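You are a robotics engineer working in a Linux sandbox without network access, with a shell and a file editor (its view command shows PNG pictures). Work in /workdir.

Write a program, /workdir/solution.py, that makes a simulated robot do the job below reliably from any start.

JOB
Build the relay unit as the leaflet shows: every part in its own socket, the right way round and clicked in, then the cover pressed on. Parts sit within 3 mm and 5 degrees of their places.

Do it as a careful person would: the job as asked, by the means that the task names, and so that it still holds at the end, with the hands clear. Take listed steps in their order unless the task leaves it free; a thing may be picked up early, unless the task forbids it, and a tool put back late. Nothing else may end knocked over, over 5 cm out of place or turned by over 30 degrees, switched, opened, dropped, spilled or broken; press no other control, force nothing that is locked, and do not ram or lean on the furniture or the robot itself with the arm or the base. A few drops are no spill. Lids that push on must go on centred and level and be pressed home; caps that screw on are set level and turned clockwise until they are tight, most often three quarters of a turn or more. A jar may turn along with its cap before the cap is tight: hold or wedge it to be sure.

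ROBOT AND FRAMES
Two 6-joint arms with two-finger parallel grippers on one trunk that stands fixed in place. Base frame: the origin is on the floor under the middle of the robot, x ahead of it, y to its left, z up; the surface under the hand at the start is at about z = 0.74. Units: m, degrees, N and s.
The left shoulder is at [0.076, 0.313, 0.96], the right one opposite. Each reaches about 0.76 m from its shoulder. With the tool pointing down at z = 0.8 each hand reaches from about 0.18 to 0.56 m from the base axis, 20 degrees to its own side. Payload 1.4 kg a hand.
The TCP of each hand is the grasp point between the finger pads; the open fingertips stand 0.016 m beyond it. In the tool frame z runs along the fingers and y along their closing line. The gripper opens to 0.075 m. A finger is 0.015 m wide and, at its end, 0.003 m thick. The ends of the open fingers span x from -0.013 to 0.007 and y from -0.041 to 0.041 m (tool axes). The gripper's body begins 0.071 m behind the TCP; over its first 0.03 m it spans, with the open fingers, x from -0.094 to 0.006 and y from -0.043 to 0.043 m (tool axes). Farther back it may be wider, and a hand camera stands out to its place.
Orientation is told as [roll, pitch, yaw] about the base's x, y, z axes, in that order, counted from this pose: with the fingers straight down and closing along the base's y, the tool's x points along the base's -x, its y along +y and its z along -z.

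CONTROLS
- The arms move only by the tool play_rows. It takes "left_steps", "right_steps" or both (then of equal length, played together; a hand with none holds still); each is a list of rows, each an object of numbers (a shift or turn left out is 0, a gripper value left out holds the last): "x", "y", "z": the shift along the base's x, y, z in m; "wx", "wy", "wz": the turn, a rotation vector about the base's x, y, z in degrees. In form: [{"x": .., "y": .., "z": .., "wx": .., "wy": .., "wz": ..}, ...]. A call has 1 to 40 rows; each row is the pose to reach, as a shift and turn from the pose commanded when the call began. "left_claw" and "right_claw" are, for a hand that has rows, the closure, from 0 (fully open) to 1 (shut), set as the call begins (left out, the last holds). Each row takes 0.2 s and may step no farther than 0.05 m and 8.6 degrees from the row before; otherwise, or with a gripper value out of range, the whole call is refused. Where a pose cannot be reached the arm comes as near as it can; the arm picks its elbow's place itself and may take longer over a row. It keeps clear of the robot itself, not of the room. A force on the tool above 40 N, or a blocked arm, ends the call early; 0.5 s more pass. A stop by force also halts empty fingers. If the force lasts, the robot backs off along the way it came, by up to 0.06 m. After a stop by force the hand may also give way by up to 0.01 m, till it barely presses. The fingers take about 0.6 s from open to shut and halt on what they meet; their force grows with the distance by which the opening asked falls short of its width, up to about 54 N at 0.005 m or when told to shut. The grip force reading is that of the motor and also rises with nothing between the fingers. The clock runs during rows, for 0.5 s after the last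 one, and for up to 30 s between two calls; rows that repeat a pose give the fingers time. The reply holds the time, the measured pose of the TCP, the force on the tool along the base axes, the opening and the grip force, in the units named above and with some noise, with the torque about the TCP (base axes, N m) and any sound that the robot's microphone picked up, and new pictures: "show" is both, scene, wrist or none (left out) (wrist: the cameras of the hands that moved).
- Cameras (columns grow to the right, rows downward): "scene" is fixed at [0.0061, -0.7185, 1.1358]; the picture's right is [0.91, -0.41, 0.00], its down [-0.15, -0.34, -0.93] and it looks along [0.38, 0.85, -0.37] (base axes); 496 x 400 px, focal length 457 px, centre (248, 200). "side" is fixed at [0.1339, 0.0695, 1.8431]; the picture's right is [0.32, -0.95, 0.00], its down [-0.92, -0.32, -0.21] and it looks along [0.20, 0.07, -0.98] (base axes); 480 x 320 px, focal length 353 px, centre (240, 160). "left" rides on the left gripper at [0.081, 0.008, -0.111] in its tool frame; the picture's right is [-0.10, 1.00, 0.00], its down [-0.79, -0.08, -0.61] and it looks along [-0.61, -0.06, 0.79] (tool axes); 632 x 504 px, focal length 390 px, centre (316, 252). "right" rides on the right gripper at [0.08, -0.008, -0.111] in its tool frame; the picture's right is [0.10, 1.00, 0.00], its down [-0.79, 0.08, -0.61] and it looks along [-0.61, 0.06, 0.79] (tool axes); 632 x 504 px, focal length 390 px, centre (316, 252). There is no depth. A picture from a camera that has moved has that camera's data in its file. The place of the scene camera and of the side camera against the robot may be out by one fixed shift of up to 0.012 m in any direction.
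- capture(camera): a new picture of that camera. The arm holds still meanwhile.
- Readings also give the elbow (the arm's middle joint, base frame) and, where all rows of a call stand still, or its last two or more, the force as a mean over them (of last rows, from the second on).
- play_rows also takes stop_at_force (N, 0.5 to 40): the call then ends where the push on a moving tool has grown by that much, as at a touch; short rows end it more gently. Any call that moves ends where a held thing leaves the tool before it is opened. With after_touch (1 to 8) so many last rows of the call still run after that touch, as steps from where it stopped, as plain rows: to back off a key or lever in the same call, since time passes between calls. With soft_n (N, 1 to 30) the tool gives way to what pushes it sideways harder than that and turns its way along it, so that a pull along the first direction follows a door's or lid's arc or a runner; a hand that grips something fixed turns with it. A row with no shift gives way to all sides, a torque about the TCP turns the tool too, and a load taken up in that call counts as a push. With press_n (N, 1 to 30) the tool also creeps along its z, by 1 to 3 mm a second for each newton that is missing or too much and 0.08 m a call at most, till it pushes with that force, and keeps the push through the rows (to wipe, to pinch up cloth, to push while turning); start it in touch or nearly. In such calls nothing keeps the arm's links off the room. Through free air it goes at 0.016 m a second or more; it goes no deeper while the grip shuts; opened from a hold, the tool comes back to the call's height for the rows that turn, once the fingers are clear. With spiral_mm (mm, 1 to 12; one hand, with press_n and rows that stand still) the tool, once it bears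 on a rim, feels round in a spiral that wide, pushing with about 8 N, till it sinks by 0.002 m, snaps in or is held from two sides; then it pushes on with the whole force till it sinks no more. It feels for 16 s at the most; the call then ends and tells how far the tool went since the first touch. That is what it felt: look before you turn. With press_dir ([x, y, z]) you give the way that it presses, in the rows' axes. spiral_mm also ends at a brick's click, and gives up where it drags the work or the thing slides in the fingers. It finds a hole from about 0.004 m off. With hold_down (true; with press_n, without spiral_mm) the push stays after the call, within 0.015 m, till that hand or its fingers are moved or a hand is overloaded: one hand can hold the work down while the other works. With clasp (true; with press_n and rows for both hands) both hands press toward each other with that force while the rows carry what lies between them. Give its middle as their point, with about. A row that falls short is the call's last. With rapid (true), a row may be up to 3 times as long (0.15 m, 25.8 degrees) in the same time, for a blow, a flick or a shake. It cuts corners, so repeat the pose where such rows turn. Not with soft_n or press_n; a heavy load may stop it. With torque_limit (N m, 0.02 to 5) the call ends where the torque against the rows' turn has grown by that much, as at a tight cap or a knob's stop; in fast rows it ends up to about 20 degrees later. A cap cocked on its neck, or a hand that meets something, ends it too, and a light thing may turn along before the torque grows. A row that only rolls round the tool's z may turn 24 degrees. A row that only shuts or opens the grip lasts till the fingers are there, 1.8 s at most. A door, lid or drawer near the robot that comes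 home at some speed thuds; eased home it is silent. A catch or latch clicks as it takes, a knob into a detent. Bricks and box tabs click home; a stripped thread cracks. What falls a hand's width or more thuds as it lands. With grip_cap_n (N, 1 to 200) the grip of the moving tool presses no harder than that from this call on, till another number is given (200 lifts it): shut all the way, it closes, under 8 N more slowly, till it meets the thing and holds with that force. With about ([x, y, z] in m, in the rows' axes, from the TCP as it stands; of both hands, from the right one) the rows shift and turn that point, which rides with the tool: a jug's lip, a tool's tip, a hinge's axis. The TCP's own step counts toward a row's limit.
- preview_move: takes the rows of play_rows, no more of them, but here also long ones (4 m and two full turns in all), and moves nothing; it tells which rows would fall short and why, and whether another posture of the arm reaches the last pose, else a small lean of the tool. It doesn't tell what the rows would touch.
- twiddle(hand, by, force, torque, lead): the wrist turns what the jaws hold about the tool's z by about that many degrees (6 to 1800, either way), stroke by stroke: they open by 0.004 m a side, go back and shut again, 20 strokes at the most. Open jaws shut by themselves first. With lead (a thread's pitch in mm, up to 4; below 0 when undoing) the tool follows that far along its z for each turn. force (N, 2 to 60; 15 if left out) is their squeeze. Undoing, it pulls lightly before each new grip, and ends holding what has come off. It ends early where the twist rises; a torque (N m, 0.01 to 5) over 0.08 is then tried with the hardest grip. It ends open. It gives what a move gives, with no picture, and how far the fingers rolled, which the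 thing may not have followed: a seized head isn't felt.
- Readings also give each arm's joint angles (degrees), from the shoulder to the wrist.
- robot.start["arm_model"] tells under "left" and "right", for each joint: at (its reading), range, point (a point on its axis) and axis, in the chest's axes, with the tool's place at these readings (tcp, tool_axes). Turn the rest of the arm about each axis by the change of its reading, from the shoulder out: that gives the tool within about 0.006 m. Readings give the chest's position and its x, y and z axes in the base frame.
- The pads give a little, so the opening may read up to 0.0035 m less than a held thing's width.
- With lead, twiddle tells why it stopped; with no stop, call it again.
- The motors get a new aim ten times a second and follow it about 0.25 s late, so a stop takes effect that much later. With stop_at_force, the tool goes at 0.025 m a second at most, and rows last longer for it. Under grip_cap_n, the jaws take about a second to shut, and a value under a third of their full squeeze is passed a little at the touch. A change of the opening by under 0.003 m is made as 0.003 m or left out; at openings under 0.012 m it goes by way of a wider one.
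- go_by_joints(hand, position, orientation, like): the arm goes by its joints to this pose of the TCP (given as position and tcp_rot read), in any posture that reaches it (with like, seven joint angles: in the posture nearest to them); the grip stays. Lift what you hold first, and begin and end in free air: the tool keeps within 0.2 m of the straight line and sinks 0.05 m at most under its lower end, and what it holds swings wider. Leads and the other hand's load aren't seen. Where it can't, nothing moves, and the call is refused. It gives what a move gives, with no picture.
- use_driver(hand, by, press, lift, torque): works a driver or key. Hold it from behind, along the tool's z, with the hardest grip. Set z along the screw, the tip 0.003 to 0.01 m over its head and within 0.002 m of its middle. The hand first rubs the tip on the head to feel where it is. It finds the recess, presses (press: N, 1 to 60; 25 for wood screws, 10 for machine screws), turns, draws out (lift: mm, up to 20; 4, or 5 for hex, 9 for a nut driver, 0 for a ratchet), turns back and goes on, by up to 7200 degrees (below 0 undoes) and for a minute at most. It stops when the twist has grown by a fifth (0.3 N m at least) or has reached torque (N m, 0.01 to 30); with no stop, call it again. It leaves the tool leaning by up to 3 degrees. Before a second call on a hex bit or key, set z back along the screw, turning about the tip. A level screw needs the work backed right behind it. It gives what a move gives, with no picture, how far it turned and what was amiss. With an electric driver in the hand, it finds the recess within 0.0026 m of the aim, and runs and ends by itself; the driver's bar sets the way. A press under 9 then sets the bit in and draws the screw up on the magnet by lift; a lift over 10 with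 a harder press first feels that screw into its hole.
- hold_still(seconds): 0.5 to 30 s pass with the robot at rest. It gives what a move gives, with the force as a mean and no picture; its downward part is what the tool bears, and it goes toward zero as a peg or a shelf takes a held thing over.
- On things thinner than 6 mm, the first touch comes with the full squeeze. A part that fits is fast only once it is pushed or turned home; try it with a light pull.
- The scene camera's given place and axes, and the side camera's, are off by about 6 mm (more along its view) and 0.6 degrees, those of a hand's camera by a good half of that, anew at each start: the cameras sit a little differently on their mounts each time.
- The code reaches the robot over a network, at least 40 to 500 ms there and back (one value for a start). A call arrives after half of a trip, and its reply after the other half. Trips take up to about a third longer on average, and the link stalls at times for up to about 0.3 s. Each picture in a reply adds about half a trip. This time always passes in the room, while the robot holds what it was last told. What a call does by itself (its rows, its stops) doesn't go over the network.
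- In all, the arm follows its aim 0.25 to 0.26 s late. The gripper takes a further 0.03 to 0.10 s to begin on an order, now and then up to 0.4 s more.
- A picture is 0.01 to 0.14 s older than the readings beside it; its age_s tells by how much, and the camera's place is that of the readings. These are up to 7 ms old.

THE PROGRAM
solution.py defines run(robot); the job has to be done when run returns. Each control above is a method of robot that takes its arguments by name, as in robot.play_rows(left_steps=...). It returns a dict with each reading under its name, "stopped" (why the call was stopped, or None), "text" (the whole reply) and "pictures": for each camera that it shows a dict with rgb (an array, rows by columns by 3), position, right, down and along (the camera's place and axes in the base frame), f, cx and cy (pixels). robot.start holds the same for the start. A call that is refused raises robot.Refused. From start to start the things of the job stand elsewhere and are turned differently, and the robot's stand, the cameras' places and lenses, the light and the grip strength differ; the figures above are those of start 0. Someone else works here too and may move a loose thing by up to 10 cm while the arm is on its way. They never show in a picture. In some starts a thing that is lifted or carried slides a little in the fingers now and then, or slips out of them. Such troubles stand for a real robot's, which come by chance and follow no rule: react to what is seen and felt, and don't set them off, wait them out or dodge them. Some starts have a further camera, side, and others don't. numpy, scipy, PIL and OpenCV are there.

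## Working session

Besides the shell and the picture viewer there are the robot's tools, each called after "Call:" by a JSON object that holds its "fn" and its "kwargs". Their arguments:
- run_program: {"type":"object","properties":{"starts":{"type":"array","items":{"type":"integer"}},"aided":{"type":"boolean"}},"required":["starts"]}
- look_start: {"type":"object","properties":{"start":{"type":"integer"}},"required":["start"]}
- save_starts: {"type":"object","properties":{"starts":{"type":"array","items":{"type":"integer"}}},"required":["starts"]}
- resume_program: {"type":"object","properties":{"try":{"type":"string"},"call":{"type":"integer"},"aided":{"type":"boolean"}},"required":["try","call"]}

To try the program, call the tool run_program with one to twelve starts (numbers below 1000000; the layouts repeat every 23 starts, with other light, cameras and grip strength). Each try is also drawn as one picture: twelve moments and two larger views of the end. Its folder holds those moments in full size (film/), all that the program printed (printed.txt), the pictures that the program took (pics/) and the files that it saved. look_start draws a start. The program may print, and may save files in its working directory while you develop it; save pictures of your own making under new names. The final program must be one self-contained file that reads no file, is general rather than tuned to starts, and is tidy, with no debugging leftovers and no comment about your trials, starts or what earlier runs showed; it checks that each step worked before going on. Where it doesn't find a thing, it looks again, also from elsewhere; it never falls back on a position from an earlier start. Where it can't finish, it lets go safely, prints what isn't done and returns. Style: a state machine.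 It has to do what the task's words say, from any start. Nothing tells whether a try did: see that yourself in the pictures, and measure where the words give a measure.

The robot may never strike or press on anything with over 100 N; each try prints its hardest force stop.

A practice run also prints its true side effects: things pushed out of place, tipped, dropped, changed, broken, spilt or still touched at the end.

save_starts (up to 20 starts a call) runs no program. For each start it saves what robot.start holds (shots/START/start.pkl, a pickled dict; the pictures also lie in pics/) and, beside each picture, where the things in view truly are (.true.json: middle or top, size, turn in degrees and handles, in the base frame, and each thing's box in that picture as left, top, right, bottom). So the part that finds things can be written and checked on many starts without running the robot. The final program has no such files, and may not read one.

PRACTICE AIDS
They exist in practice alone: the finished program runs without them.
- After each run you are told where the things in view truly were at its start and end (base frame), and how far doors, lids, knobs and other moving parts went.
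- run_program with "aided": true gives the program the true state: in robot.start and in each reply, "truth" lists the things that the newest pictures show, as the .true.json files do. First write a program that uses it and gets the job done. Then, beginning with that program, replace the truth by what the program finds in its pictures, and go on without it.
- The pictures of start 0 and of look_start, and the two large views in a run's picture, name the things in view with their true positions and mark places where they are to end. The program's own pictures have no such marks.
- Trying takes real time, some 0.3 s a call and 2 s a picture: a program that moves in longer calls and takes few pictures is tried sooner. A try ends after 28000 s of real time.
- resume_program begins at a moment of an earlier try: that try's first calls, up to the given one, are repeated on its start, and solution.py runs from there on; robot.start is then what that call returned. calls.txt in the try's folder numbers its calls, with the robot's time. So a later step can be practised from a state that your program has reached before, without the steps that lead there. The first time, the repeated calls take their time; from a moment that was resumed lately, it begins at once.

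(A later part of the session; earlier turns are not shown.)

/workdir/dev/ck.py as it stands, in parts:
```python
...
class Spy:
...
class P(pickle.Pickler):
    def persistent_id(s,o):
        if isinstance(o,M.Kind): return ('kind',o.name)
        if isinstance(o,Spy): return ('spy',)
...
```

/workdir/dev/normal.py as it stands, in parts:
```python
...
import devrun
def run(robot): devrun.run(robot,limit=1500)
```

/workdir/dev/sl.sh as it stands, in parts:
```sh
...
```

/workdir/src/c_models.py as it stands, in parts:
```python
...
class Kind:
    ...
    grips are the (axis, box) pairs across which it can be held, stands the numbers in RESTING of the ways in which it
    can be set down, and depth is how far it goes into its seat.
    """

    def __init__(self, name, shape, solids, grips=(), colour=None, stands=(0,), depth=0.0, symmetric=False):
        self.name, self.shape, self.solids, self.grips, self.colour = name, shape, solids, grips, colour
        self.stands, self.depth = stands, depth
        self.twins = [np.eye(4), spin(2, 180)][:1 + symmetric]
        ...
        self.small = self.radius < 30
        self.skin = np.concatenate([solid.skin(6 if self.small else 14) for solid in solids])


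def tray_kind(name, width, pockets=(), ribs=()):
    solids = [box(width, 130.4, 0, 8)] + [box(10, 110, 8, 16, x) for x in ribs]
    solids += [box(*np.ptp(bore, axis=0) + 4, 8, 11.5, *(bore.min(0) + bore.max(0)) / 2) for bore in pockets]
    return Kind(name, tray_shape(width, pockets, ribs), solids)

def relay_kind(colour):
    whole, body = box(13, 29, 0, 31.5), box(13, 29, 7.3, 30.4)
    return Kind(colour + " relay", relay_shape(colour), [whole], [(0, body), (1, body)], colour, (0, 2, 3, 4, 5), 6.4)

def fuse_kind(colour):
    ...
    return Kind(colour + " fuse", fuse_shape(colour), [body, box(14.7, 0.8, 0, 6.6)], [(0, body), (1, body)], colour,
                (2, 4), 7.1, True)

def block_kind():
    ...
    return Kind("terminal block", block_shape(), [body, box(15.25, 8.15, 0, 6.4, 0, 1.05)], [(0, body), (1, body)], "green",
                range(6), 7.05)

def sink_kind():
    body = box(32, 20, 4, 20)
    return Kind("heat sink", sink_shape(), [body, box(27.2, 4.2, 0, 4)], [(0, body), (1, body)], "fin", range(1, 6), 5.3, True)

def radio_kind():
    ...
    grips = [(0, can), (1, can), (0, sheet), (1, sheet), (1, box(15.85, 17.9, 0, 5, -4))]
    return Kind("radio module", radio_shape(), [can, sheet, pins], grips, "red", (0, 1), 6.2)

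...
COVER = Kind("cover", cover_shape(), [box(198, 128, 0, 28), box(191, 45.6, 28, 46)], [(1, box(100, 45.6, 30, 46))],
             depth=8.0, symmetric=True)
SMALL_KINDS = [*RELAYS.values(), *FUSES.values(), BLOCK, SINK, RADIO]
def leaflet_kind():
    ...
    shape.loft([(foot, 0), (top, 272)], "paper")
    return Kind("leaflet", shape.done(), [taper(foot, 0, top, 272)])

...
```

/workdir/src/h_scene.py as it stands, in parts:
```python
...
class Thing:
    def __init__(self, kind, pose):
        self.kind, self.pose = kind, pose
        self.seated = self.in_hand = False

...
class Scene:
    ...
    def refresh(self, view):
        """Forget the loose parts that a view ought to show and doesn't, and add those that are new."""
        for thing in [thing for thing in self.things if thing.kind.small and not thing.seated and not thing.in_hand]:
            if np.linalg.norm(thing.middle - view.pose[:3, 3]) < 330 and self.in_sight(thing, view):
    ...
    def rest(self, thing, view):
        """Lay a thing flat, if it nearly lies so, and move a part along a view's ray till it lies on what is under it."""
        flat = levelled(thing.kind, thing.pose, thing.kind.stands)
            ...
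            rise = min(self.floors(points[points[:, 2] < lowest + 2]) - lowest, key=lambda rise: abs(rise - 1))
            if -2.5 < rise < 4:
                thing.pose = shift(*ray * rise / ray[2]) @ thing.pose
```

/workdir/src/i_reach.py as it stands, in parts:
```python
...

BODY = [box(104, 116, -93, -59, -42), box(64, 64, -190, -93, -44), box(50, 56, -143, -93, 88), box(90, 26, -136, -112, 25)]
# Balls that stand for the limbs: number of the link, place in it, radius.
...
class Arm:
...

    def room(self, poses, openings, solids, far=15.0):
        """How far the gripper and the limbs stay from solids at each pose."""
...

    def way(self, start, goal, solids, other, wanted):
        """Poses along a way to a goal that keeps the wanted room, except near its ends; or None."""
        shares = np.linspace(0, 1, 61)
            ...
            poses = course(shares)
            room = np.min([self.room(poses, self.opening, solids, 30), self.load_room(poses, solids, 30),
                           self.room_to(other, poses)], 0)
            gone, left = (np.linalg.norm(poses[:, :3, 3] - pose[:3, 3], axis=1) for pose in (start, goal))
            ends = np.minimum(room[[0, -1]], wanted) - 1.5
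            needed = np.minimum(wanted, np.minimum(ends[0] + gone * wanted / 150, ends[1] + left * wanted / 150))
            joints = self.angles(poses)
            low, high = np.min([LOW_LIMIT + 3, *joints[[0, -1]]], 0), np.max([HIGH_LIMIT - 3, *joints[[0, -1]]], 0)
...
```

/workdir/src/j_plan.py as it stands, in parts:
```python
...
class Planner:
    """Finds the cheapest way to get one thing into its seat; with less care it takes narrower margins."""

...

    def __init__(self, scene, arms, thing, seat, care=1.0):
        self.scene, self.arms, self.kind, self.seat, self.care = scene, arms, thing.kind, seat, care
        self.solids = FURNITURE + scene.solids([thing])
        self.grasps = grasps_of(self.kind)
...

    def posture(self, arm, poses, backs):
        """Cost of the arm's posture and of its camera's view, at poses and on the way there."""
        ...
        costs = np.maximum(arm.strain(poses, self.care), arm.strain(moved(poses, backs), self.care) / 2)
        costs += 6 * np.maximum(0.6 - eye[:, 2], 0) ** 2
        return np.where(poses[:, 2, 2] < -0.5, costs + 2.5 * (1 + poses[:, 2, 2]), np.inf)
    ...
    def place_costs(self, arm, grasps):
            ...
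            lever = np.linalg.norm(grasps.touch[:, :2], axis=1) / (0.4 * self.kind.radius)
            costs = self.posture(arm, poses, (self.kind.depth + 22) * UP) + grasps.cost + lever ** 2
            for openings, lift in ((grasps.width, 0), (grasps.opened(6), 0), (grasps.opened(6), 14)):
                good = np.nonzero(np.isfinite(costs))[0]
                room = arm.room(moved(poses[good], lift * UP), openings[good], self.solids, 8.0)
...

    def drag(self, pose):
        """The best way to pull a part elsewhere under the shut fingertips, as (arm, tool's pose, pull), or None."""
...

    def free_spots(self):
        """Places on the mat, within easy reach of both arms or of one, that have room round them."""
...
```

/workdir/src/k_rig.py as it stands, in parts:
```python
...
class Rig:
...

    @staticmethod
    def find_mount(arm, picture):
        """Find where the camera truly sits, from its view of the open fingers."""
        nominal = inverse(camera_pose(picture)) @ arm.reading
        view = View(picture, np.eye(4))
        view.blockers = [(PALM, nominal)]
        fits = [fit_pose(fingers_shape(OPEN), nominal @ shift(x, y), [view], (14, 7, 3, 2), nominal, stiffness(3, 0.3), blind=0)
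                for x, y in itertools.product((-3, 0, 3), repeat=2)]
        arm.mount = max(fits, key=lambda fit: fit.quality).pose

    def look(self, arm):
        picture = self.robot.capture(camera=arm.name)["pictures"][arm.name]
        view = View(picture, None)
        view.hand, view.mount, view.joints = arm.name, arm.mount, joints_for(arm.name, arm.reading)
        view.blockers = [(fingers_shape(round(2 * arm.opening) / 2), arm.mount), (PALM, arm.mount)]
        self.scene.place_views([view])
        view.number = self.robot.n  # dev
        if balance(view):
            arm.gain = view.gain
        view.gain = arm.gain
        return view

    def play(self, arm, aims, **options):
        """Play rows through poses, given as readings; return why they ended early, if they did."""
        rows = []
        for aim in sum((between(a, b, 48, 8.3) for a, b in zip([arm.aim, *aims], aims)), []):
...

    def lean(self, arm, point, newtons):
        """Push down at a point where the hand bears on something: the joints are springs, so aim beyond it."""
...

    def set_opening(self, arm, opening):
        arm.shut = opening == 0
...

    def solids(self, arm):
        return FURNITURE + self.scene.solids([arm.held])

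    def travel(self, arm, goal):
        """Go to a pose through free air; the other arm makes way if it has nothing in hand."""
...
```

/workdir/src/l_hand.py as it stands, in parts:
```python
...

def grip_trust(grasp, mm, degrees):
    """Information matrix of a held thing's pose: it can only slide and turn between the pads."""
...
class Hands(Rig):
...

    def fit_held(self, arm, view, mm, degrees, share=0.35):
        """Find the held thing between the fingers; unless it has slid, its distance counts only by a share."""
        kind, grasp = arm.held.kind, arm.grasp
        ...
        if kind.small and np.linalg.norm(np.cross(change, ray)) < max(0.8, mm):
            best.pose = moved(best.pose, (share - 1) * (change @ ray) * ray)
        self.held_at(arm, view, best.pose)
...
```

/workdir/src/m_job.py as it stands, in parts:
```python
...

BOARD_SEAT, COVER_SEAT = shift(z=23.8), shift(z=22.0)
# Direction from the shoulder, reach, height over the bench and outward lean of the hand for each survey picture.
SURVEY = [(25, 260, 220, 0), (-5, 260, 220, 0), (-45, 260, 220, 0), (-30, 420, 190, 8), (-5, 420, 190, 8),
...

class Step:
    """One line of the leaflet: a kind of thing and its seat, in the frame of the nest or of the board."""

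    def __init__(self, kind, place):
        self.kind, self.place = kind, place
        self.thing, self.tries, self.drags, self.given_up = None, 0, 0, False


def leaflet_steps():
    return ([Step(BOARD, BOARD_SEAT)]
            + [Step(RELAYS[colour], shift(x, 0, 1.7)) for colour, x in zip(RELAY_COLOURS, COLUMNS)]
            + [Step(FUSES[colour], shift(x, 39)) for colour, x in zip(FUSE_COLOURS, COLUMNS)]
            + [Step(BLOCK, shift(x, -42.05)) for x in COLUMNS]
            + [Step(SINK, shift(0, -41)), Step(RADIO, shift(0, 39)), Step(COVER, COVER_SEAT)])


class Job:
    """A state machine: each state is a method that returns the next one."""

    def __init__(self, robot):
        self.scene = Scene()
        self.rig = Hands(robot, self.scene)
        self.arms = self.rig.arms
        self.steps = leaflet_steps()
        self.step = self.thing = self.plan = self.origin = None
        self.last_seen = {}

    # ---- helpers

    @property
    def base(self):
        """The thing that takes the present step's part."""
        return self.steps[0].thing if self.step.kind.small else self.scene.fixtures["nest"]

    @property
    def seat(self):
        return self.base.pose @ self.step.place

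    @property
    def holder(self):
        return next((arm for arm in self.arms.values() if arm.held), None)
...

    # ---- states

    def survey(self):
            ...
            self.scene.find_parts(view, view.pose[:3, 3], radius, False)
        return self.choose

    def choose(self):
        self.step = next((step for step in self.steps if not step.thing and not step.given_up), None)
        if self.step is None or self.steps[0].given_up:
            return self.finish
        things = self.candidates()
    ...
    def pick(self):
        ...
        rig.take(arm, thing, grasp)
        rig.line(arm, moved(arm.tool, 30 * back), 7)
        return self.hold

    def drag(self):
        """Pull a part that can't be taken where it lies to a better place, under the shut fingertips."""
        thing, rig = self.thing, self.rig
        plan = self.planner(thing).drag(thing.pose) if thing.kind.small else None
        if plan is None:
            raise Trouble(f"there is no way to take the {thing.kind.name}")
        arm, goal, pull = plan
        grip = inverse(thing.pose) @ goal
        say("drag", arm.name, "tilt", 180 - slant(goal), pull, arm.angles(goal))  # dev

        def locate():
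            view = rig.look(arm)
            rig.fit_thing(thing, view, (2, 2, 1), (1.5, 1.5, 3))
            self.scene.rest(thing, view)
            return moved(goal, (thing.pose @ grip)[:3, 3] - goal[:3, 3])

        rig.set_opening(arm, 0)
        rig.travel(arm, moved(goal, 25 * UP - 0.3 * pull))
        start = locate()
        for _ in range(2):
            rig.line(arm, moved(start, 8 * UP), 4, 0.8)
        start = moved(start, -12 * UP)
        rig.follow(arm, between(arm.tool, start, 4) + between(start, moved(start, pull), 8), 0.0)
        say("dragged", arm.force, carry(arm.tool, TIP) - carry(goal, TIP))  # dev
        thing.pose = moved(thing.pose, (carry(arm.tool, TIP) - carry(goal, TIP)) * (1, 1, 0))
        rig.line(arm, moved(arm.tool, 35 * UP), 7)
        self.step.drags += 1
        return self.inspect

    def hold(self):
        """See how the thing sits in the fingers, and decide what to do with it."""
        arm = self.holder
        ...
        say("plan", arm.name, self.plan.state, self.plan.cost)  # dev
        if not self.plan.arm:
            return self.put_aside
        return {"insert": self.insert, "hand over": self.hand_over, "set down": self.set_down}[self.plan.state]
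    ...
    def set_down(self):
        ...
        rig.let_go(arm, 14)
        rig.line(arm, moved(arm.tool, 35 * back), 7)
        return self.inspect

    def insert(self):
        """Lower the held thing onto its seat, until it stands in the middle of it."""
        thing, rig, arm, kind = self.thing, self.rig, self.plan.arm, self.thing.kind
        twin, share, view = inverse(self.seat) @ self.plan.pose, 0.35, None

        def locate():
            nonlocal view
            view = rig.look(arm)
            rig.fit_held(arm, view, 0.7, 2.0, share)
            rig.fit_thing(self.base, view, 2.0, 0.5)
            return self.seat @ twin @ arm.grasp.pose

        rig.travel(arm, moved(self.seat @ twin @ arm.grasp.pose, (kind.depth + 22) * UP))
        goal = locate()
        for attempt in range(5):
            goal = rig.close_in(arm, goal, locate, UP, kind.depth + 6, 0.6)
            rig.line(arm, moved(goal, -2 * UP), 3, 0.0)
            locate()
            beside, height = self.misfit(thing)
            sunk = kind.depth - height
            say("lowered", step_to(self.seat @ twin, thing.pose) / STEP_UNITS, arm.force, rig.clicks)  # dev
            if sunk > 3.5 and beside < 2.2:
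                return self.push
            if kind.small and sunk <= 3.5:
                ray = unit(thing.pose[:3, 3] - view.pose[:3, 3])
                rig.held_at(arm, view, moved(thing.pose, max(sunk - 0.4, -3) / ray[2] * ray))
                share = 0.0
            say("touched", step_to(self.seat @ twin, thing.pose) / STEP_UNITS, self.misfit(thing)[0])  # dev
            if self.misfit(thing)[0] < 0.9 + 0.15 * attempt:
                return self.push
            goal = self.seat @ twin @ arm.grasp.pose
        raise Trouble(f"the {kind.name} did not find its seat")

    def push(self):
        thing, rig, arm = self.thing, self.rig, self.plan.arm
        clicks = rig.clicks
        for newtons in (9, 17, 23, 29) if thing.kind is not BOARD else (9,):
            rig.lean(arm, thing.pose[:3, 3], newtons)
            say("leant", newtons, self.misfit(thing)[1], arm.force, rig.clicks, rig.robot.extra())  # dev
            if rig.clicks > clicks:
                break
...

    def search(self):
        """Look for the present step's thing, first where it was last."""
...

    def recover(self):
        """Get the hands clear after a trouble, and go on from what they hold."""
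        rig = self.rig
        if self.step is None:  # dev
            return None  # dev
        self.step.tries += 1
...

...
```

```bash
cd /workdir; python - <<'E'
import re
def sub(f,a,b,n=1):
    s=open('src/'+f).read(); assert s.count(a)>=1,(f,a); open('src/'+f,'w').write(s.replace(a,b) if n==0 else s.replace(a,b,n))
def between(f,a,b,new):
    s=open('src/'+f).read(); i=s.index(a); j=s.index(b,i) if b else len(s); open('src/'+f,'w').write(s[:i]+new+s[j:])
f='c_models.py'
sub(f,'''can be set down, and depth is how far it goes into its seat.
''','''can be set down. depth is how high over its seat it stands on the rim, catch how high when it has found the way in.
''')
sub(f,'depth=0.0, symmetric=False):','depth=0.0, catch=0.0, symmetric=False):')
sub(f,'self.stands, self.depth = stands, depth','self.stands, self.depth, self.catch = stands, depth, catch')
sub(f,'''        self.skin = np.concatenate([solid.skin(6 if self.small else 14) for solid in solids])
''','''        self.skin = np.concatenate([solid.skin(6 if self.small else 14) for solid in solids])

    def joined(self, other, place):
        """The kind of this thing with another one fitted to it."""
        shape = Shape().add(self.shape).add(other.shape, place).done()
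        return Kind("unit", shape, self.solids + [solid.at(place) for solid in other.solids])
''')
sub(f,'(0, 2, 3, 4, 5), 6.4)','(0, 2, 3, 4, 5), 6.9, 7.0)')
sub(f,'(2, 4), 7.1, True)','(2, 4), 6.4, 1.4, True)')
sub(f,'range(6), 7.05)','range(6), 5.9, 0.3)')
sub(f,'range(1, 6), 5.3, True)','range(1, 6), 4.1, 0.0, True)')
sub(f,'(0, 1), 6.2)','(0, 1), 8.0, 2.0)')
sub(f,'depth=8.0, symmetric=True)','depth=6.0, catch=2.6, symmetric=True)')
sub(f,'[taper(foot, 0, top, 272)])','[taper(grow(foot, 9), 0, grow(top, 9), 280)])')
f='h_scene.py'
sub(f,'self.seated = self.in_hand = False','self.in_hand = False')
sub(f,' and not thing.seated and not thing.in_hand',' and not thing.in_hand')
sub(f,'"""Lay a thing flat, if it nearly lies so, and move a part along a view\'s ray till it lies on what is under it."""','"""Lay a thing flat, if it nearly lies so, and move a part along a view\'s ray toward what it must lie on."""')
between(f,'            if -2.5 < rise < 4:',None,'''            height_doubt = ray[2] * np.linalg.norm(ray) / (500 * thing.kind.radius)
            if -2.5 < rise < 4:
                thing.pose = shift(*ray * rise / ray[2] * height_doubt ** 2 / (height_doubt ** 2 + 1.4)) @ thing.pose
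''')
f='i_reach.py'
sub(f,'''    def way(self, start, goal, solids, other, wanted):
        """Poses along a way to a goal that keeps the wanted room, except near its ends; or None."""''','''    def way(self, start, goal, groups, other, wanted):
        """Poses along a way that keeps the wanted room to each group of solids, except near its ends; or None."""''')
sub(f,'''            room = np.min([self.room(poses, self.opening, solids, 30), self.load_room(poses, solids, 30),
                           self.room_to(other, poses)], 0)
''','''            room = np.array([np.minimum(self.room(poses, self.opening, solids, 30), self.load_room(poses, solids, 30))
                             for solids in groups] + [self.room_to(other, poses)])
''')
sub(f,'''            ends = np.minimum(room[[0, -1]], wanted) - 1.5
            needed = np.minimum(wanted, np.minimum(ends[0] + gone * wanted / 150, ends[1] + left * wanted / 150))
''','''            first, last = np.minimum(room[:, :1], wanted) - 1.5, np.minimum(room[:, -1:], wanted) - 1.5
            needed = np.minimum(wanted, np.minimum(first + gone * wanted / 150, last + left * wanted / 150))
''')
sub(f,'''    def room(self, poses, openings''','''    def softness(self, poses):
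        """How many mm the arm gives for each newton that pushes up on the fingertips."""
        chain, tips = links(self.name, self.joints(poses)), poses[:, :3, :3] @ TIP + poses[:, :3, 3]
        levers = [np.cross(link[:, :3, axis], tips - link[:, :3, 3])[:, 2] for link, (axis, _) in zip(chain, JOINT_AXES)]
        return (1 / JOINT_STIFFNESS) @ np.square(levers) / 1000

    def room(self, poses, openings''')
f='j_plan.py'
sub(f,'''    def __init__(self, scene, arms, thing, seat, care=1.0):
        self.scene, self.arms, self.kind, self.seat, self.care = scene, arms, thing.kind, seat, care
''','''    def __init__(self, scene, arms, thing, seat, failures, care):
        self.scene, self.arms, self.kind, self.seat = scene, arms, thing.kind, seat
        self.failures, self.care = failures, care
''')
sub(f,'''    """Finds the cheapest way to get one thing into its seat; with less care it takes narrower margins."""''','''    """Finds the cheapest way to get one thing into its seat.

    It shuns the failures, which are (arm, tool's pose) pairs; with less care it takes narrower margins.
    """''')
sub(f,'''    def posture(self, arm, poses, backs):''','''    def shunned(self, arm, poses):
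        return sum(3 * np.exp(-(np.linalg.norm(poses[:, :3, 3] - pose[:3, 3], axis=1) / 60) ** 2
                              - np.square(poses[:, :3, :3] - pose[:3, :3]).sum((1, 2)) / 0.3)
                   for name, pose in self.failures if name == arm.name)

    def posture(self, arm, poses, backs):''')
sub(f,"costs += 6 * np.maximum(0.6 - eye[:, 2], 0) ** 2","costs += 14 * np.maximum(0.65 - eye[:, 2], 0) ** 2 + self.shunned(arm, poses)")
sub(f,'''+ grasps.cost + lever ** 2
''','''+ grasps.cost + lever ** 2
            costs += np.maximum(arm.softness(poses) - 4.2, 0) ** 2
''')
between(f,'    def drag(self, pose):','    def free_spots','''    def pulls(self, pose):
        """Shifts along the bench that bring a part nearer and into the open, the best first."""
        points, middle = carry(pose, self.kind.skin), carry(pose, self.kind.shape.middle)
        pulls = np.array([spin(2, angle)[:3, 0] * mm for angle in range(0, 360, 20) for mm in (18, 35, 55, 80, 110)])
        swept = points + UP * (1.5 + max(0, TABLE - points[:, 2].min()))
        obstacles, shares = self.solids[len(FURNITURE):], np.linspace(0.1, 1, 10)
        free = np.min([clearance(swept + share * pulls[:, None], 0.0, obstacles, 5.0) for share in shares], 0) > 0
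        reach = np.min([np.linalg.norm((middle + pulls - shoulder(name))[:, :2], axis=1) for name in SIDE], 0)
        room = np.min([clearance(swept + pulls[:, None], 0.0, [solid for solid in obstacles if solid.high[2] > middle[2]], 16.0),
                       [self.scene.on_mat(point) - 10 for point in middle + pulls]], 0)
        costs = np.maximum(reach - 470, 0) / 40 + (16 - room) / 8 + np.linalg.norm(pulls, axis=1) / 150
        return sorted(zip(costs[free], pulls[free]), key=lambda pair: pair[0])

    def drag(self, pose):
        """The cheapest way to rake a part elsewhere with the shut fingers, as (arm, tool's pose, pull), or None.

        The fingertips go down behind the part, or else on its far edge, or else on its top.
        """
        points, middle = carry(pose, self.kind.skin), carry(pose, self.kind.shape.middle)
        own, line = [solid.at(pose) for solid in self.kind.solids], middle + np.arange(25, 0, -0.25)[:, None] * UP
        top, low = line[np.argmax(clearance(line[:, None], 0.0, own, 1.0) < 0.5), 2], points[:, 2].min()
        grid = np.array(list(itertools.product((-20, 0, 20), range(0, 66, 4), range(-112, 113, 28))))
        best = (np.inf, None)
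        for arm in self.arms.values():
            x, y, _ = middle - shoulder(arm.name)
            turns = spins(2, math.degrees(math.atan2(y, x)) + grid[:, 0]) @ spins(1, 180 - grid[:, 1]) @ spins(2, grid[:, 2])
            turns = moved(turns, -np.c_[(turns[:, :3, :3] @ TIP)[:, :2], gripper_points(turns, 0)[:, CLOUD[:, 2] > 12, 2].min(1)])
            for base, pull in self.pulls(pose)[:30]:
                extent = ((middle - points) @ unit(pull)).max()
                for extra, back, height in ((0, extent + 7, low + 3), (0.8, extent + 2, max(top - 3, low + 3)), (2, 0, top)):
                    if base + extra > best[0]:
                        break
                    poses = moved(turns, np.r_[(middle - back * unit(pull))[:2], height])
                    stations = [poses, moved(poses, pull / 2), moved(poses, pull), moved(poses, 12 * UP)]
                    costs = np.max([arm.strain(places, 0.3) for places in stations], 0) / 3 + grid[:, 1] / 60
                    costs += base + extra + self.shunned(arm, poses)
                    good = np.nonzero(costs < best[0])[0]
                    rooms = [arm.room(places[good], 0, self.solids, 8.0) for places in stations]
                    rooms += [arm.room(moved(places[good], (low + 1 - height) * UP), 0, self.solids[len(FURNITURE):], 8.0)
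                              for places in stations[1:3]]
                    costs = costs[good] + tight(np.min(rooms, 0), 1.5) / 2
                    if costs.min(initial=np.inf) < best[0]:
                        best = (costs.min(), (arm, poses[good[costs.argmin()]], pull))
        return best[1]

''')
f='k_rig.py'
between(f,'    def lean(self','    def set_opening','''    @staticmethod
    def bent(arm, reading, point, newtons):
        """The joint angles to aim at so that a point in the tool's frame pushes down: the joints are springs."""
        joints = joints_for(arm.name, reading)
        levers = (step_map(shift(*point)) @ jacobian(links(arm.name, joints)))[:3] / 1000
        bend = np.degrees(np.degrees(-newtons * reading[2, :3] @ levers) / JOINT_STIFFNESS)
        return joints + bend * min(1, 165 / (apart(reading, links(arm.name, joints + bend)[-1])[0] + 1e-9))

    def lean(self, arm, point, newtons):
        """Push down at a point where the hand bears on something."""
        start, goal = joints_for(arm.name, arm.aim), self.bent(arm, arm.reading, carry(inverse(arm.tool), point), newtons)
        distance, degrees = apart(arm.aim, links(arm.name, goal)[-1])
        count = math.ceil(max(distance / 14, degrees / 2.5, 2))
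        shares = np.minimum(1, np.arange(1, count + 3) / count)[:, None]
        self.play(arm, list(links(arm.name, start + shares * (goal - start))[-1]))

    def rake(self, arm, start, pull, newtons):
        """Draw the fingertips from a pose along the bench while they push down."""
        poses = [start] * 3 + between(start, moved(start, pull), 7)
        readings = [self.scene.calibration.reading_for(arm.name, pose) for pose in poses]
        self.play(arm, [links(arm.name, self.bent(arm, reading, TIP, newtons * min(1, (number + 1) / 3)))[-1]
                        for number, reading in enumerate(readings)])
        self.lean(arm, carry(arm.tool, TIP), 0)

''')
between(f,'    def travel(self',None,'''    def route(self, arm, goal):
        """Poses along a free way to a goal, or None; an empty hand that might be in the way goes home first."""
        other, start, leaflet = self.other(arm), arm.tool, self.scene.fixtures.get("leaflet")
        if not other.held and apart(other.tool, other.home)[0] > 30 and not np.allclose(goal, arm.home):
            self.travel(other, other.home)
        groups = [FURNITURE, self.scene.solids([arm.held, leaflet]), leaflet.solids() if leaflet else [], [STRAY_THINGS]]
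        raised = [shift(z=height) @ pose for height in (40, 90) for pose in (start, goal)]
        middle = shift(270, SIDE[arm.name] * 180, TABLE + 200) @ spin(2, SIDE[arm.name] * -30) @ spin(1, 180)
        drawn_in = moved(start, 50 * UP + 110 * unit((shoulder(arm.name) - start[:3, 3]) * (1, 1, 0)))
        detours = ([], raised[:2], raised[2:], [middle], [drawn_in], [arm.home], [raised[0], arm.home, raised[1]])
        for (wanted, count), stops in itertools.product(((22, 4), (10, 4), (3, 3)), detours):
            poses = [start, *stops, goal]
            ways = (arm.way(a, b, groups[:count], other, wanted) for a, b in zip(poses, poses[1:]))
            legs = list(itertools.takewhile(bool, ways))
            if len(legs) > len(stops):
                return sum(legs, [])
        return None

    def travel(self, arm, goal):
        poses = self.route(arm, goal)
        if poses is None:
            raise Trouble(f"the {arm.name} arm found no free way")
        self.follow(arm, poses)

    def view_of(self, point, distance, earlier=()):
        """Look at a point with the free hand that sees it best."""
        options = []
        for arm in self.arms.values():
            if not arm.held:
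                poses, costs = arm.viewpoints(point, distance, FURNITURE + self.scene.solids(), earlier)
                options += [(costs[i], arm, poses[i]) for i in np.argsort(costs)[:3] if np.isfinite(costs[i])]
        for _, arm, pose in sorted(options, key=lambda option: option[0]):
            poses = self.route(arm, pose)
            if poses:
                self.follow(arm, poses)
                return self.look(arm)
        raise Trouble("no hand can see the spot")
''')
sub(f,'''    def solids(self, arm):
        return FURNITURE + self.scene.solids([arm.held])

''','')
f='l_hand.py'
sub(f,'degrees, share=0.35):','degrees):')
sub(f,'(share - 1) * (change @ ray) * ray','-0.6 * (change @ ray) * ray')
sub(f,'its distance counts only by a share','its distance counts only in part')
f='m_job.py'
between(f,'BOARD_SEAT, COVER_SEAT','# Direction','''BOARD_SEAT, COVER_SEAT = shift(z=23.8), shift(z=0.2)
PATIENCE = 70
# How far beyond its seat, as the camera sees it, a thing is aimed after each push that fails.
BIASES = (0.0, 0.0, 1.5, -1.5, 3.0, -3.0)
''')
between(f,'class Step:','    # ---- states','''class Step:
    """One line of the leaflet: a kind of thing and its seat, which for the board is in the nest and else on the board."""

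    def __init__(self, kind, place):
        self.kind, self.place = kind, place
        self.failures, self.troubles, self.misses, self.bias = [], 0, 0, np.zeros(3)


def leaflet_steps():
    return ([Step(BOARD, BOARD_SEAT)]
            + [Step(RELAYS[colour], shift(x, 0, 1.2)) for colour, x in zip(RELAY_COLOURS, COLUMNS)]
            + [Step(FUSES[colour], shift(x, 39, 1.2)) for colour, x in zip(FUSE_COLOURS, COLUMNS)]
            + [Step(BLOCK, shift(x, -42.05, 1.2)) for x in COLUMNS]
            + [Step(SINK, shift(0, -41, 1.2)), Step(RADIO, shift(0, 39, 1.2)), Step(COVER, COVER_SEAT)])


class Job:
    """A state machine: each state is a method that returns the next one."""

    def __init__(self, robot):
        self.scene = Scene()
        self.rig = Hands(robot, self.scene)
        self.arms = self.rig.arms
        self.steps, self.patience = leaflet_steps(), PATIENCE
        self.base = self.thing = self.plan = self.origin = None
        self.last_seen = {}

    def work(self):
        state = self.survey
        while state and self.patience > -20:
            self.patience -= 1
            try:
                state = state()
            except (Trouble, ValueError) as trouble:
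                print(f"{state.__name__}: {trouble}")
                state = self.recover
        print("Not done: " + ", ".join(step.kind.name for step in self.steps) if self.steps else "The relay unit is built.")

    # ---- helpers

    @property
    def step(self):
        return self.steps[0]

    @property
    def seat(self):
        return moved(self.base.pose @ self.step.place, self.step.bias)

    @property
    def holder(self):
        return next((arm for arm in self.arms.values() if arm.held), None)

    def misfit(self, thing):
        """How far a thing's foot is beside its seat at the worst corner, and how high over it."""
        corners = np.array([(x, y, 0) for x in (-1, 1) for y in (-1, 1)]) * (thing.kind.shape.high - thing.kind.shape.low) / 2
        misses = [carry(inverse(self.seat @ twin) @ thing.pose, corners) - corners for twin in thing.kind.twins]
        return min((np.abs(miss[:, :2]).max(), miss[:, 2].mean()) for miss in misses)

    def candidates(self):
        return [thing for thing in self.scene.things if thing.kind is self.step.kind]

    def planner(self, thing, care=1.0):
        return Planner(self.scene, self.arms, thing, self.seat, self.step.failures, care)

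    def fit_base(self, view):
        self.rig.fit_thing(self.base, view, 2.0, 0.5, 0.65)
        if self.step.kind is not BOARD:
            self.scene.fixtures["nest"].pose = self.base.pose @ inverse(BOARD_SEAT)

    def sight_seat(self, arm):
        """Find the held thing and its seat in one picture."""
        view = self.rig.look(arm)
        self.rig.fit_held(arm, view, 0.7, 2.0)
        self.fit_base(view)

    def lift(self, arm, by):
        self.rig.line(arm, moved(arm.tool, by), 7)

''')
sub(f,'''        return self.choose

    def choose(self):
        self.step = next((step for step in self.steps if not step.thing and not step.given_up), None)
        if self.step is None or self.steps[0].given_up:
''','''        self.base = self.scene.fixtures["nest"]
        return self.choose

    def choose(self):
        if not self.steps or self.patience < 0:
''')
sub(f,"        rig.line(arm, moved(arm.tool, 30 * back), 7)\n        return self.hold","        self.lift(arm, 30 * back)\n        return self.hold")
between(f,'    def drag(self):','    def hold(self):','''    def drag(self):
        """Rake a part that can't be taken where it lies to a better place."""
        thing, rig = self.thing, self.rig
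        plan = self.planner(thing).drag(thing.pose) if thing.kind.small else None
        if plan is None:
            raise Trouble(f"there is no way to take the {thing.kind.name}")
        arm, goal, pull = plan
        offset = goal[:3, 3] - thing.middle
        above = UP * (carry(thing.pose, thing.kind.skin)[:, 2].max() + 6 - carry(goal, TIP)[2])
        say("drag", arm.name, "tilt", 180 - slant(goal), pull, carry(goal, TIP) - thing.middle, arm.angles(goal))  # dev

        def locate():
            view = rig.look(arm)
            rig.fit_thing(thing, view, (2, 2, 1), (1.5, 1.5, 3))
            self.scene.rest(thing, view)
            return frame(goal[:3, :3], thing.middle + offset)

        rig.set_opening(arm, 0)
        rig.travel(arm, moved(goal, above + 18 * UP))
        start = locate()
        for _ in range(2):
            rig.line(arm, moved(start, above), 4, 0.8)
        rig.line(arm, start, 4, 0.0)
        self.step.failures.append((arm.name, start))
        rig.rake(arm, start, pull, 3.5)
        say("dragged", arm.force, carry(arm.tool, TIP) - carry(start, TIP))  # dev
        thing.pose = moved(thing.pose, 0.8 * (carry(arm.tool, TIP) - carry(start, TIP)) * (1, 1, 0))
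        self.lift(arm, 35 * UP)
        return self.choose

''')
sub(f,"        if not self.plan.arm:\n            return self.put_aside","        if not self.plan.arm or self.patience < 0:\n            return self.put_aside")
sub(f,"        rig.line(arm, moved(arm.tool, 35 * back), 7)\n        return self.inspect","        self.lift(arm, 35 * back)\n        return self.choose")
between(f,'    def insert(self):','    def search(self):','''    def insert(self):
        """Lower the held thing onto its seat, until it stands in the middle of it."""
        thing, rig, arm, kind = self.thing, self.rig, self.plan.arm, self.thing.kind
        twin = min(kind.twins, key=lambda twin: apart(self.seat @ twin, self.plan.pose)[1])

        def locate():
            self.sight_seat(arm)
            return self.seat @ twin @ arm.grasp.pose

        rig.clicks = 0
        rig.travel(arm, moved(self.seat @ twin @ arm.grasp.pose, (kind.depth + 22) * UP))
        goal = locate()
        for attempt in range(5):
            goal = rig.close_in(arm, goal, locate, UP, kind.depth + 6, 0.6)
            rig.line(arm, moved(goal, -2 * UP), 3, 0.0)
            goal = locate()
            beside, height = self.misfit(thing)
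            say("lowered", step_to(self.seat @ twin, thing.pose) / STEP_UNITS, beside, arm.force, rig.clicks)  # dev
            tolerance = (0.9 if kind.small else 2.0) + 0.2 * attempt
            if rig.clicks or beside < tolerance + 2 * (height < kind.depth - 2.5):
                return self.push
        raise Trouble(f"the {kind.name} did not find its seat")

    def push(self):
        """Press the thing in, lightly at first and harder only if it has found its way."""
        thing, rig, arm, step = self.thing, self.rig, self.plan.arm, self.step
        rig.lean(arm, thing.pose[:3, 3], 9)
        self.sight_seat(arm)
        beside, height = self.misfit(thing)
        say("leant", step_to(self.seat, thing.pose) / STEP_UNITS, arm.force)  # dev
        found = beside < 4 and height < thing.kind.catch + 2.7
        for newtons in (17, 23, 29):
            if found and thing.kind is not BOARD and (not rig.clicks or thing.kind is COVER):
                rig.lean(arm, thing.pose[:3, 3], newtons)
                say("pushed", newtons, arm.force, rig.clicks)  # dev
        rig.lean(arm, thing.pose[:3, 3], 0)
        if rig.clicks or (found and thing.kind is BOARD):
            return self.release
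        step.misses += 1
        step.bias = BIASES[step.misses % len(BIASES)] * unit((thing.middle - (arm.tool @ inverse(arm.mount))[:3, 3]) * (1, 1, 0))
        if step.misses % 2 == 0:
            raise Trouble(f"the {thing.kind.name} did not go in")
        self.lift(arm, 22 * UP)
        return self.hold

    def release(self):
        """Let go of the seated thing, which is now a piece of the unit; the board, which doesn't click, is looked at."""
        thing, rig, arm = self.thing, self.rig, self.plan.arm
        rig.let_go(arm, 6)
        if thing.kind is BOARD:
            self.lift(arm, 30 * UP)
            view = rig.look(arm)
            self.fit_base(view)
            rig.fit_thing(thing, view, 2.0, 2.0)
            self.step.bias = np.zeros(3)
            say("seated", step_to(self.seat, thing.pose) / STEP_UNITS)  # dev
            if max(self.misfit(thing)) > 2.2:
                raise Trouble("the board does not lie in the nest")
            self.base = thing
        else:
            self.base.kind = self.base.kind.joined(thing.kind, self.step.place)
            self.scene.things.remove(thing)
        self.steps, self.patience = self.steps[1:], PATIENCE
        if thing.kind is not BOARD:
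            self.lift(arm, 30 * UP)
        return self.choose

''')
between(f,'    def recover(self):','    def put_aside','''    def recover(self):
        """Get the hands clear after a trouble, and go on from what they hold."""
        rig = self.rig
        for arm in self.arms.values():
            if arm.held and arm.opening < max(arm.grasp.width - 4.5, 0.6):
                self.last_seen[arm.held.kind] = arm.held.middle
                self.scene.things = [thing for thing in self.scene.things if thing is not arm.held]
                arm.held = None
            if not arm.held and arm.shut and arm.opening > 0.6:
                rig.set_opening(arm, min(OPEN, arm.opening + 10))
            if arm.tool[2, 3] < TABLE + 90:
                if self.steps:
                    self.step.failures.append((arm.name, arm.tool))
                rig.lean(arm, arm.tool[:3, 3], 0)
                self.lift(arm, 35 * UP)
        if self.holder:
            self.step.troubles += 1
            return self.hold if self.step.troubles % 3 else self.put_aside
        if self.base is None:
            self.patience -= PATIENCE // 3
            return self.survey if self.patience > 0 else self.finish
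        return self.choose

''')
sub(f,"        rig.line(arm, moved(arm.tool, 45 * UP), 7)\n","        self.lift(arm, 45 * UP)\n")
between(f,'        print("Not done:", ',None,'''

def run(robot):
    Job(robot).work()
''')
E
grep -n "done(" src/c_models.py; sed -n 1,62p src/j_plan.py; cat > dev/devrun.py <<'E'
"dev runner with checkpoints"
import sys; sys.path.insert(0,'/workdir/src'); sys.path.insert(0,'/workdir/dev')
from m_job import *
import ck,time,traceback,a_base,collections
np.set_printoptions(precision=1,suppress=True,linewidth=170)
def run(robot,resume=None,until=None,hook=None,patient=True,limit=2500):
    spy=ck.Spy(robot); t0=time.time(); troubles=[]
    if resume:
        job,name,spy.n=ck.undump(resume,spy); state=getattr(job,name)
    else: job=Job(spy); state=job.survey
    def log(*a): print(*a,file=open('log.txt','a'))
    try:
        if hook: state=hook(job) or state
        while state and spy.n<limit and job.patience>-20:
            ck.dump((job,state.__name__,spy.n),f'ck/{spy.n}_{state.__name__}.pkl')
            if until and until(job,state.__name__): break
            spy.tag=state.__name__; job.patience-=1
            log(f'[{spy.n}] {time.time()-t0:.0f}s',state.__name__,job.step.kind.name if job.steps else '')
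            try: state=state()
            except (Trouble,ValueError) as trouble:
                log('TROUBLE',spy.n,spy.tag,trouble); troubles.append(spy.n)
                if isinstance(trouble,ValueError): log(traceback.format_exc())
                if not patient or len(troubles)>25: break
                state=job.recover
    except Exception: log(traceback.format_exc()); print(traceback.format_exc()[-300:])
    finally:
        ck.dump((a_base.TRACE,spy.log),'trace.pkl'); print('calls',spy.n,'troubles',len(troubles),'left',len(job.steps),'%.0fs'%(time.time()-t0))
E
sed -i "s/if isinstance(o,M.Kind): return/if isinstance(o,M.Kind) and o.name in KINDS: return/" dev/ck.py
```

```text
32:    return shape.done(shaded=False)
38:    return shape.done(shaded=False)
56:    return shape.done()
77:    return shape.done()
87:    return shape.done()
95:    return shape.done(shaded=False)
107:    return shape.done()
116:    return shape.done()
128:    return shape.done()
142:    return shape.done()
153:    return shape.done()
173:        shape = Shape().add(self.shape).add(other.shape, place).done()
240:    return Kind("leaflet", shape.done(), [taper(grow(foot, 9), 0, grow(top, 9), 280)])
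from i_reach import *

# ----------------------------------------------------------------------------- choosing grasps

TIP = np.array([1.4, 0.0, 16.0])
LEAST_OPENING = 12.5


class Grasps:
    """Ways to hold a thing: the tool's pose in its frame, the number of the grip, its width, touch and cost."""

    def __init__(self, kind, pose, grip):
        self.kind, self.pose, self.grip = kind, pose, grip
        self.width, self.touch, self.cost = np.zeros(len(grip)), np.zeros((len(grip), 3)), np.zeros(len(grip))
        for number, (axis, solid) in enumerate(kind.grips):
            own, size = grip == number, solid.high - solid.low
            counts = np.where(np.arange(3) == axis, 1, np.clip(np.round(size), 3, 40)).astype(int)
            face = solid.low + size * (np.argwhere(np.ones(counts)) + 0.5) / counts
            x, _, z = np.moveaxis(carry_all(inverses(pose[own]), face), -1, 0)
            pad = np.clip(np.min([15.8 - z, 7.5 - x, (x + 17.3 - 0.89 * z) * 0.76, z + 12], 0) / 1.5, 0, 1) + 1e-9
            area = pad.mean(1) * size.prod() / size[axis]
            self.width[own], self.touch[own] = size[axis], pad @ face / pad.sum(1, keepdims=True)
            self.cost[own] = (35 if kind.small else 150) / area

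    def __getitem__(self, index):
        some = copy.copy(self)
        for name in ("pose", "grip", "width", "touch", "cost"):
            setattr(some, name, getattr(self, name)[index])
        return some

    def opened(self, by):
        return np.clip(self.width + by, LEAST_OPENING, OPEN)


@functools.lru_cache(maxsize=None)
def grasps_of(kind):
    poses, grips = [], []
    for number, (axis, solid) in enumerate(kind.grips):
        size, first, second = solid.high - solid.low, (axis + 1) % 3, (axis + 2) % 3
        counts = np.where(np.arange(3) == axis, 1, np.clip(np.round(size / 3.2), 2, 8) + 1).astype(int)
        tips = np.array(list(itertools.product(*(np.linspace(low, high, count) if count > 1 else [(low + high) / 2]
                                                 for low, high, count in zip(solid.low, solid.high, counts)))))
        for angle, flip in itertools.product(range(0, 360, 15), (0, 180)):
            rot = (spin(axis, angle) @ frame(np.eye(3)[:, [second, axis, first]]) @ spin(2, flip))[:3, :3]
            poses += [frame(rot, tip - rot @ TIP) for tip in tips]
            grips += [number] * len(tips)
    grasps = Grasps(kind, np.array(poses), np.array(grips))
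    grasps = grasps[grasps.cost < 1.8]
    skin = np.concatenate([solid.skin(3 if kind.small else 8) for solid in kind.solids])
    room = [gripper_distance(carry_all(inverses(some.pose), skin), some.width + 2.2).min(1)
            for some in (grasps[i:i + 200] for i in range(0, len(grasps.cost), 200))]
    return grasps[np.concatenate(room) > 1.0]


def way_out(poses):
    """The direction in which the tool leaves a thing on the bench: between upward and backward."""
    return unit(UP - poses[..., :3, 2])


def pair_room(giver, takers):
    """How far two grippers stay from each other while one takes a thing over from the other."""
    local = inverse(giver.pose) @ takers.pose
```

```bash
cd /workdir; cat > dev/ed.py <<'E'
def sub(f,a,b,n=1):
    f='/workdir/src/'+f; s=open(f).read(); assert s.count(a)>=1,(f,a); open(f,'w').write(s.replace(a,b) if n==0 else s.replace(a,b,n))
def between(f,a,b,new):
    f='/workdir/src/'+f; s=open(f).read(); i=s.index(a); j=s.index(b,i) if b else len(s); open(f,'w').write(s[:i]+new+s[j:])
E
cd dev; python - <<'E'
from ed import *
f='j_plan.py'
sub(f,"        best = (np.inf, None)\n","        best, pulls = (np.inf, None), self.pulls(pose)[:30]\n")
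sub(f,"in self.pulls(pose)[:30]:","in pulls:")
f='m_job.py'
sub(f,'''        rig = self.rig
        for arm in self.arms.values():
            if arm.held and arm.opening <''','''        rig = self.rig
        if self.holder and rig.clicks:
            return self.release
        for arm in self.arms.values():
            if arm.held and arm.opening <''')
sub(f,'''        rig.let_go(arm, 6)
        if thing.kind is BOARD:''','''        rig.clicks = 0
        rig.lean(arm, thing.pose[:3, 3], 0)
        rig.let_go(arm, 6)
        if thing.kind is BOARD:''')
sub(f,'''        rig.lean(arm, thing.pose[:3, 3], 0)
        if rig.clicks or (found and thing.kind is BOARD):
            return self.release
''','''        if rig.clicks or (found and thing.kind is BOARD):
            return self.release
        rig.lean(arm, thing.pose[:3, 3], 0)
''')
sub(f,"        rig.clicks = 0\n        rig.travel(arm, moved(self.seat @ twin","        rig.travel(arm, moved(self.seat @ twin")
E
cat > conv.py <<'E'
from m_job import *
def convert(job):
    old=job.steps; new=leaflet_steps(); job.base=old[0].thing; job.patience=PATIENCE
    for o,n in zip(old[1:],new[1:]):
        if o.thing: job.base.kind=job.base.kind.joined(o.kind,n.place); job.scene.things.remove(o.thing)
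    job.steps=[n for o,n in zip(old,new) if not o.thing]; job.rig.clicks=0
E
cd ..; cat > solution.py <<'E'
import sys; sys.path.insert(0,'/workdir/dev')
import devrun,conv
def run(robot):
    devrun.run(robot,resume='/workdir/runs/027_start7/ck/438_pick.pkl',hook=conv.convert,until=lambda job,s:len(job.steps)<12,limit=640)
E
```

```text
(no output)
```

Call:
{"fn": "resume_program", "kwargs": {"try": "027_start7", "call": 438, "aided": true}}

```text
start 7: the program ran to its end; ended at 692 s after 0 calls; force stops 0; side effects: none; picture: runs/029_start7/film.png
truly, at the start (base frame, m): relay board middle [0.418, 0.469, 0.766], turned -81.0 degrees; orange relay middle [0.637, 0.463, 0.754], turned 126.0 degrees; red fuse middle [0.429, 0.104, 0.742], turned -70.0 degrees; terminal block middle [0.394, -0.061, 0.747], turned -88.0 degrees; blue relay middle [0.57, 0.341, 0.763], turned -90.0 degrees; yellow fuse middle [0.632, 0.041, 0.742], turned 111.0 degrees; terminal block middle [0.342, -0.081, 0.747], turned 46.0 degrees; blue relay middle [0.559, 0.256, 0.754], turned -90.0 degrees; blue fuse middle [0.795, -0.233, 0.742], turned -108.0 degrees; terminal block middle [0.408, -0.008, 0.747], turned 115.0 degrees; orange relay middle [0.753, 0.395, 0.746], turned 65.0 degrees; green fuse middle [0.704, -0.09, 0.742], turned -140.0 degrees; terminal block middle [0.701, 0.083, 0.747], turned 60.0 degrees; radio module middle [0.662, 0.527, 0.748], turned 53.0 degrees; heat sink middle [0.347, 0.139, 0.75], turned -84.0 degrees; clear cover middle [0.414, -0.262, 0.763], turned 81.0 degrees
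truly, at the end (base frame, m): relay board middle [0.534, 0.101, 0.775], turned -90.0 degrees; terminal block middle [0.394, -0.061, 0.747], turned -88.0 degrees; yellow fuse middle [0.632, 0.041, 0.742], turned 111.0 degrees; terminal block middle [0.342, -0.081, 0.747], turned 46.0 degrees; blue fuse middle [0.795, -0.233, 0.742], turned -108.0 degrees; terminal block middle [0.408, -0.008, 0.747], turned 115.0 degrees; orange relay middle [0.753, 0.395, 0.746], turned 65.0 degrees; green fuse middle [0.704, -0.09, 0.742], turned -140.0 degrees; terminal block middle [0.701, 0.083, 0.747], turned 60.0 degrees; radio module middle [0.662, 0.527, 0.748], turned 53.0 degrees; heat sink middle [0.347, 0.139, 0.75], turned -84.0 degrees; clear cover middle [0.414, -0.262, 0.763], turned 81.0 degrees; relay holder middle [0.598, 0.365, 0.746], turned -90.0 degrees; board rest middle [0.427, 0.383, 0.748], turned -99.0 degrees; leaflet middle [0.844, 0.095, 0.873], turned -91.0 degrees; relay unit housing middle [0.533, 0.1, 0.76], turned -90.0 degrees
           ~~~~~~~~~~~~^^^^^^^
  File "/workdir/src/i_reach.py", line 116, in softness
    chain, tips = links(self.name, self.joints(poses)), poses[:, :3, :3] @ TIP + poses[:, :3, 3]
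                                                                           ^^^
NameError: name 'TIP' is not defined

calls 438 troubles 0 left 12 0s
```

```bash
cd /workdir; dev/sl.sh 029_start7 0 999 "close in\|meet\|choose\|review" 150 | head -70
```

```text
[438] 0s pick orange relay
Traceback (most recent call last):
 File "/workdir/dev/devrun.py", line 19, in run
 try: state=state()
 ~~~~~^^
 File "/workdir/src/m_job.py", line 156, in pick
 plan, twist, lying = planner.plan(planner.picks(thing.pose)), np.eye(4), None
 ~~~~~~~~~~~~^^^^^^^^^^^^^^^^^^^^^^^^^^^
 File "/workdir/src/j_plan.py", line 326, in plan
 best = self.set_downs(starts, self.onward(starts, Plan()))
 File "/workdir/src/j_plan.py", line 316, in set_downs
 least = min(self.takers(arm)[1].min(initial=np.inf) for arm in self.arms.values()) + 0.5
 ~~~^^^^^^^^^^^^^^^^^^^^^^^^^^^^^^^^^^^^^^^^^^^^^^^^^^^^^^^^^^^^^^^^^^^^^^^
 File "/workdir/src/j_plan.py", line 316, in <genexpr>
 least = min(self.takers(arm)[1].min(initial=np.inf) for arm in self.arms.values()) + 0.5
 ~~~~~~~~~~~^^^^^
 File "/workdir/src/j_plan.py", line 185, in takers
 return self.remember(arm.name, make)
 ~~~~~~~~~~~~~^^^^^^^^^^^^^^^^
 File "/workdir/src/j_plan.py", line 102, in remember
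 self.known[key] = make()
 ~~~~^^
 File "/workdir/src/j_plan.py", line 181, in make
 costs = self.place_costs(arm, self.grasps)[0]
 ~~~~~~~~~~~~~~~~^^^^^^^^^^^^^^^^^^
 File "/workdir/src/j_plan.py", line 148, in place_costs
 costs += np.maximum(arm.softness(poses) - 4.2, 0) ** 2
 ~~~~~~~~~~~~^^^^^^^
 File "/workdir/src/i_reach.py", line 116, in softness
 chain, tips = links(self.name, self.joints(poses)), poses[:, :3, :3] @ TIP + poses[:, :3, 3]
 ^^^
NameError: name 'TIP' is not defined
```

```bash
cd /workdir/dev; python - <<'E'
from ed import *
sub('j_plan.py',"TIP = np.array([1.4, 0.0, 16.0])\n","")
sub('i_reach.py',"BODY = [","TIP = np.array([1.4, 0.0, 16.0])\nBODY = [")
from ld import *
import conv
job=load('027_start7',438,'pick'); conv.convert(job)
t=time.time(); p=job.planner(job.thing); print(p.plan(p.picks(job.thing.pose)).cost,time.time()-t); arm,goal,pull=p.drag(job.thing.pose); print(time.time()-t,arm.name,180-slant(goal),pull,carry(goal,TIP)-job.thing.middle,arm.angles(goal))
print(job.scene.fixtures['leaflet'].pose)
E
```

```text
inf 0.37628674507141113
2.184091806411743 left 44.0 [-3.1 17.7  0. ] [  4.9 -27.7  -2.2] [  5.2  85.   31.2  23.6 -12.8  98.3]
[[ -0.    1.    0.  759.9]
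 [ -1.   -0.    0.   84.6]
 [  0.    0.    1.  740. ]
 [  0.    0.    0.    1. ]]
```

Call:
{"fn": "resume_program", "kwargs": {"try": "027_start7", "call": 438, "aided": true}}

```text
start 7: the program ran to its end; ended at 1141 s after 204 calls; force stops 0; side effects: none; picture: runs/030_start7/film.png
truly, at the start (base frame, m): relay board middle [0.418, 0.469, 0.766], turned -81.0 degrees; orange relay middle [0.637, 0.463, 0.754], turned 126.0 degrees; red fuse middle [0.429, 0.104, 0.742], turned -70.0 degrees; terminal block middle [0.394, -0.061, 0.747], turned -88.0 degrees; blue relay middle [0.57, 0.341, 0.763], turned -90.0 degrees; yellow fuse middle [0.632, 0.041, 0.742], turned 111.0 degrees; terminal block middle [0.342, -0.081, 0.747], turned 46.0 degrees; blue relay middle [0.559, 0.256, 0.754], turned -90.0 degrees; blue fuse middle [0.795, -0.233, 0.742], turned -108.0 degrees; terminal block middle [0.408, -0.008, 0.747], turned 115.0 degrees; orange relay middle [0.753, 0.395, 0.746], turned 65.0 degrees; green fuse middle [0.704, -0.09, 0.742], turned -140.0 degrees; terminal block middle [0.701, 0.083, 0.747], turned 60.0 degrees; radio module middle [0.662, 0.527, 0.748], turned 53.0 degrees; heat sink middle [0.347, 0.139, 0.75], turned -84.0 degrees; clear cover middle [0.414, -0.262, 0.763], turned 81.0 degrees
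truly, at the end (base frame, m): relay board middle [0.534, 0.101, 0.775], turned -90.0 degrees; orange relay middle [0.534, 0.173, 0.78], turned -91.0 degrees; terminal block middle [0.394, -0.061, 0.747], turned -88.0 degrees; blue relay middle [0.534, 0.142, 0.78], turned -91.0 degrees; yellow fuse middle [0.632, 0.041, 0.742], turned 111.0 degrees; terminal block middle [0.342, -0.081, 0.747], turned 46.0 degrees; blue relay middle [0.534, 0.06, 0.78], turned -91.0 degrees; blue fuse middle [0.795, -0.233, 0.742], turned -108.0 degrees; terminal block middle [0.408, -0.008, 0.747], turned 115.0 degrees; orange relay middle [0.745, 0.359, 0.755], turned -135.0 degrees; green fuse middle [0.704, -0.09, 0.742], turned -140.0 degrees; terminal block middle [0.701, 0.083, 0.747], turned 60.0 degrees; heat sink middle [0.347, 0.139, 0.75], turned -84.0 degrees; clear cover middle [0.414, -0.262, 0.763], turned 81.0 degrees; relay holder middle [0.598, 0.365, 0.746], turned -90.0 degrees; leaflet middle [0.844, 0.095, 0.873], turned -91.0 degrees
calls 642 troubles 0 left 12 162s
```

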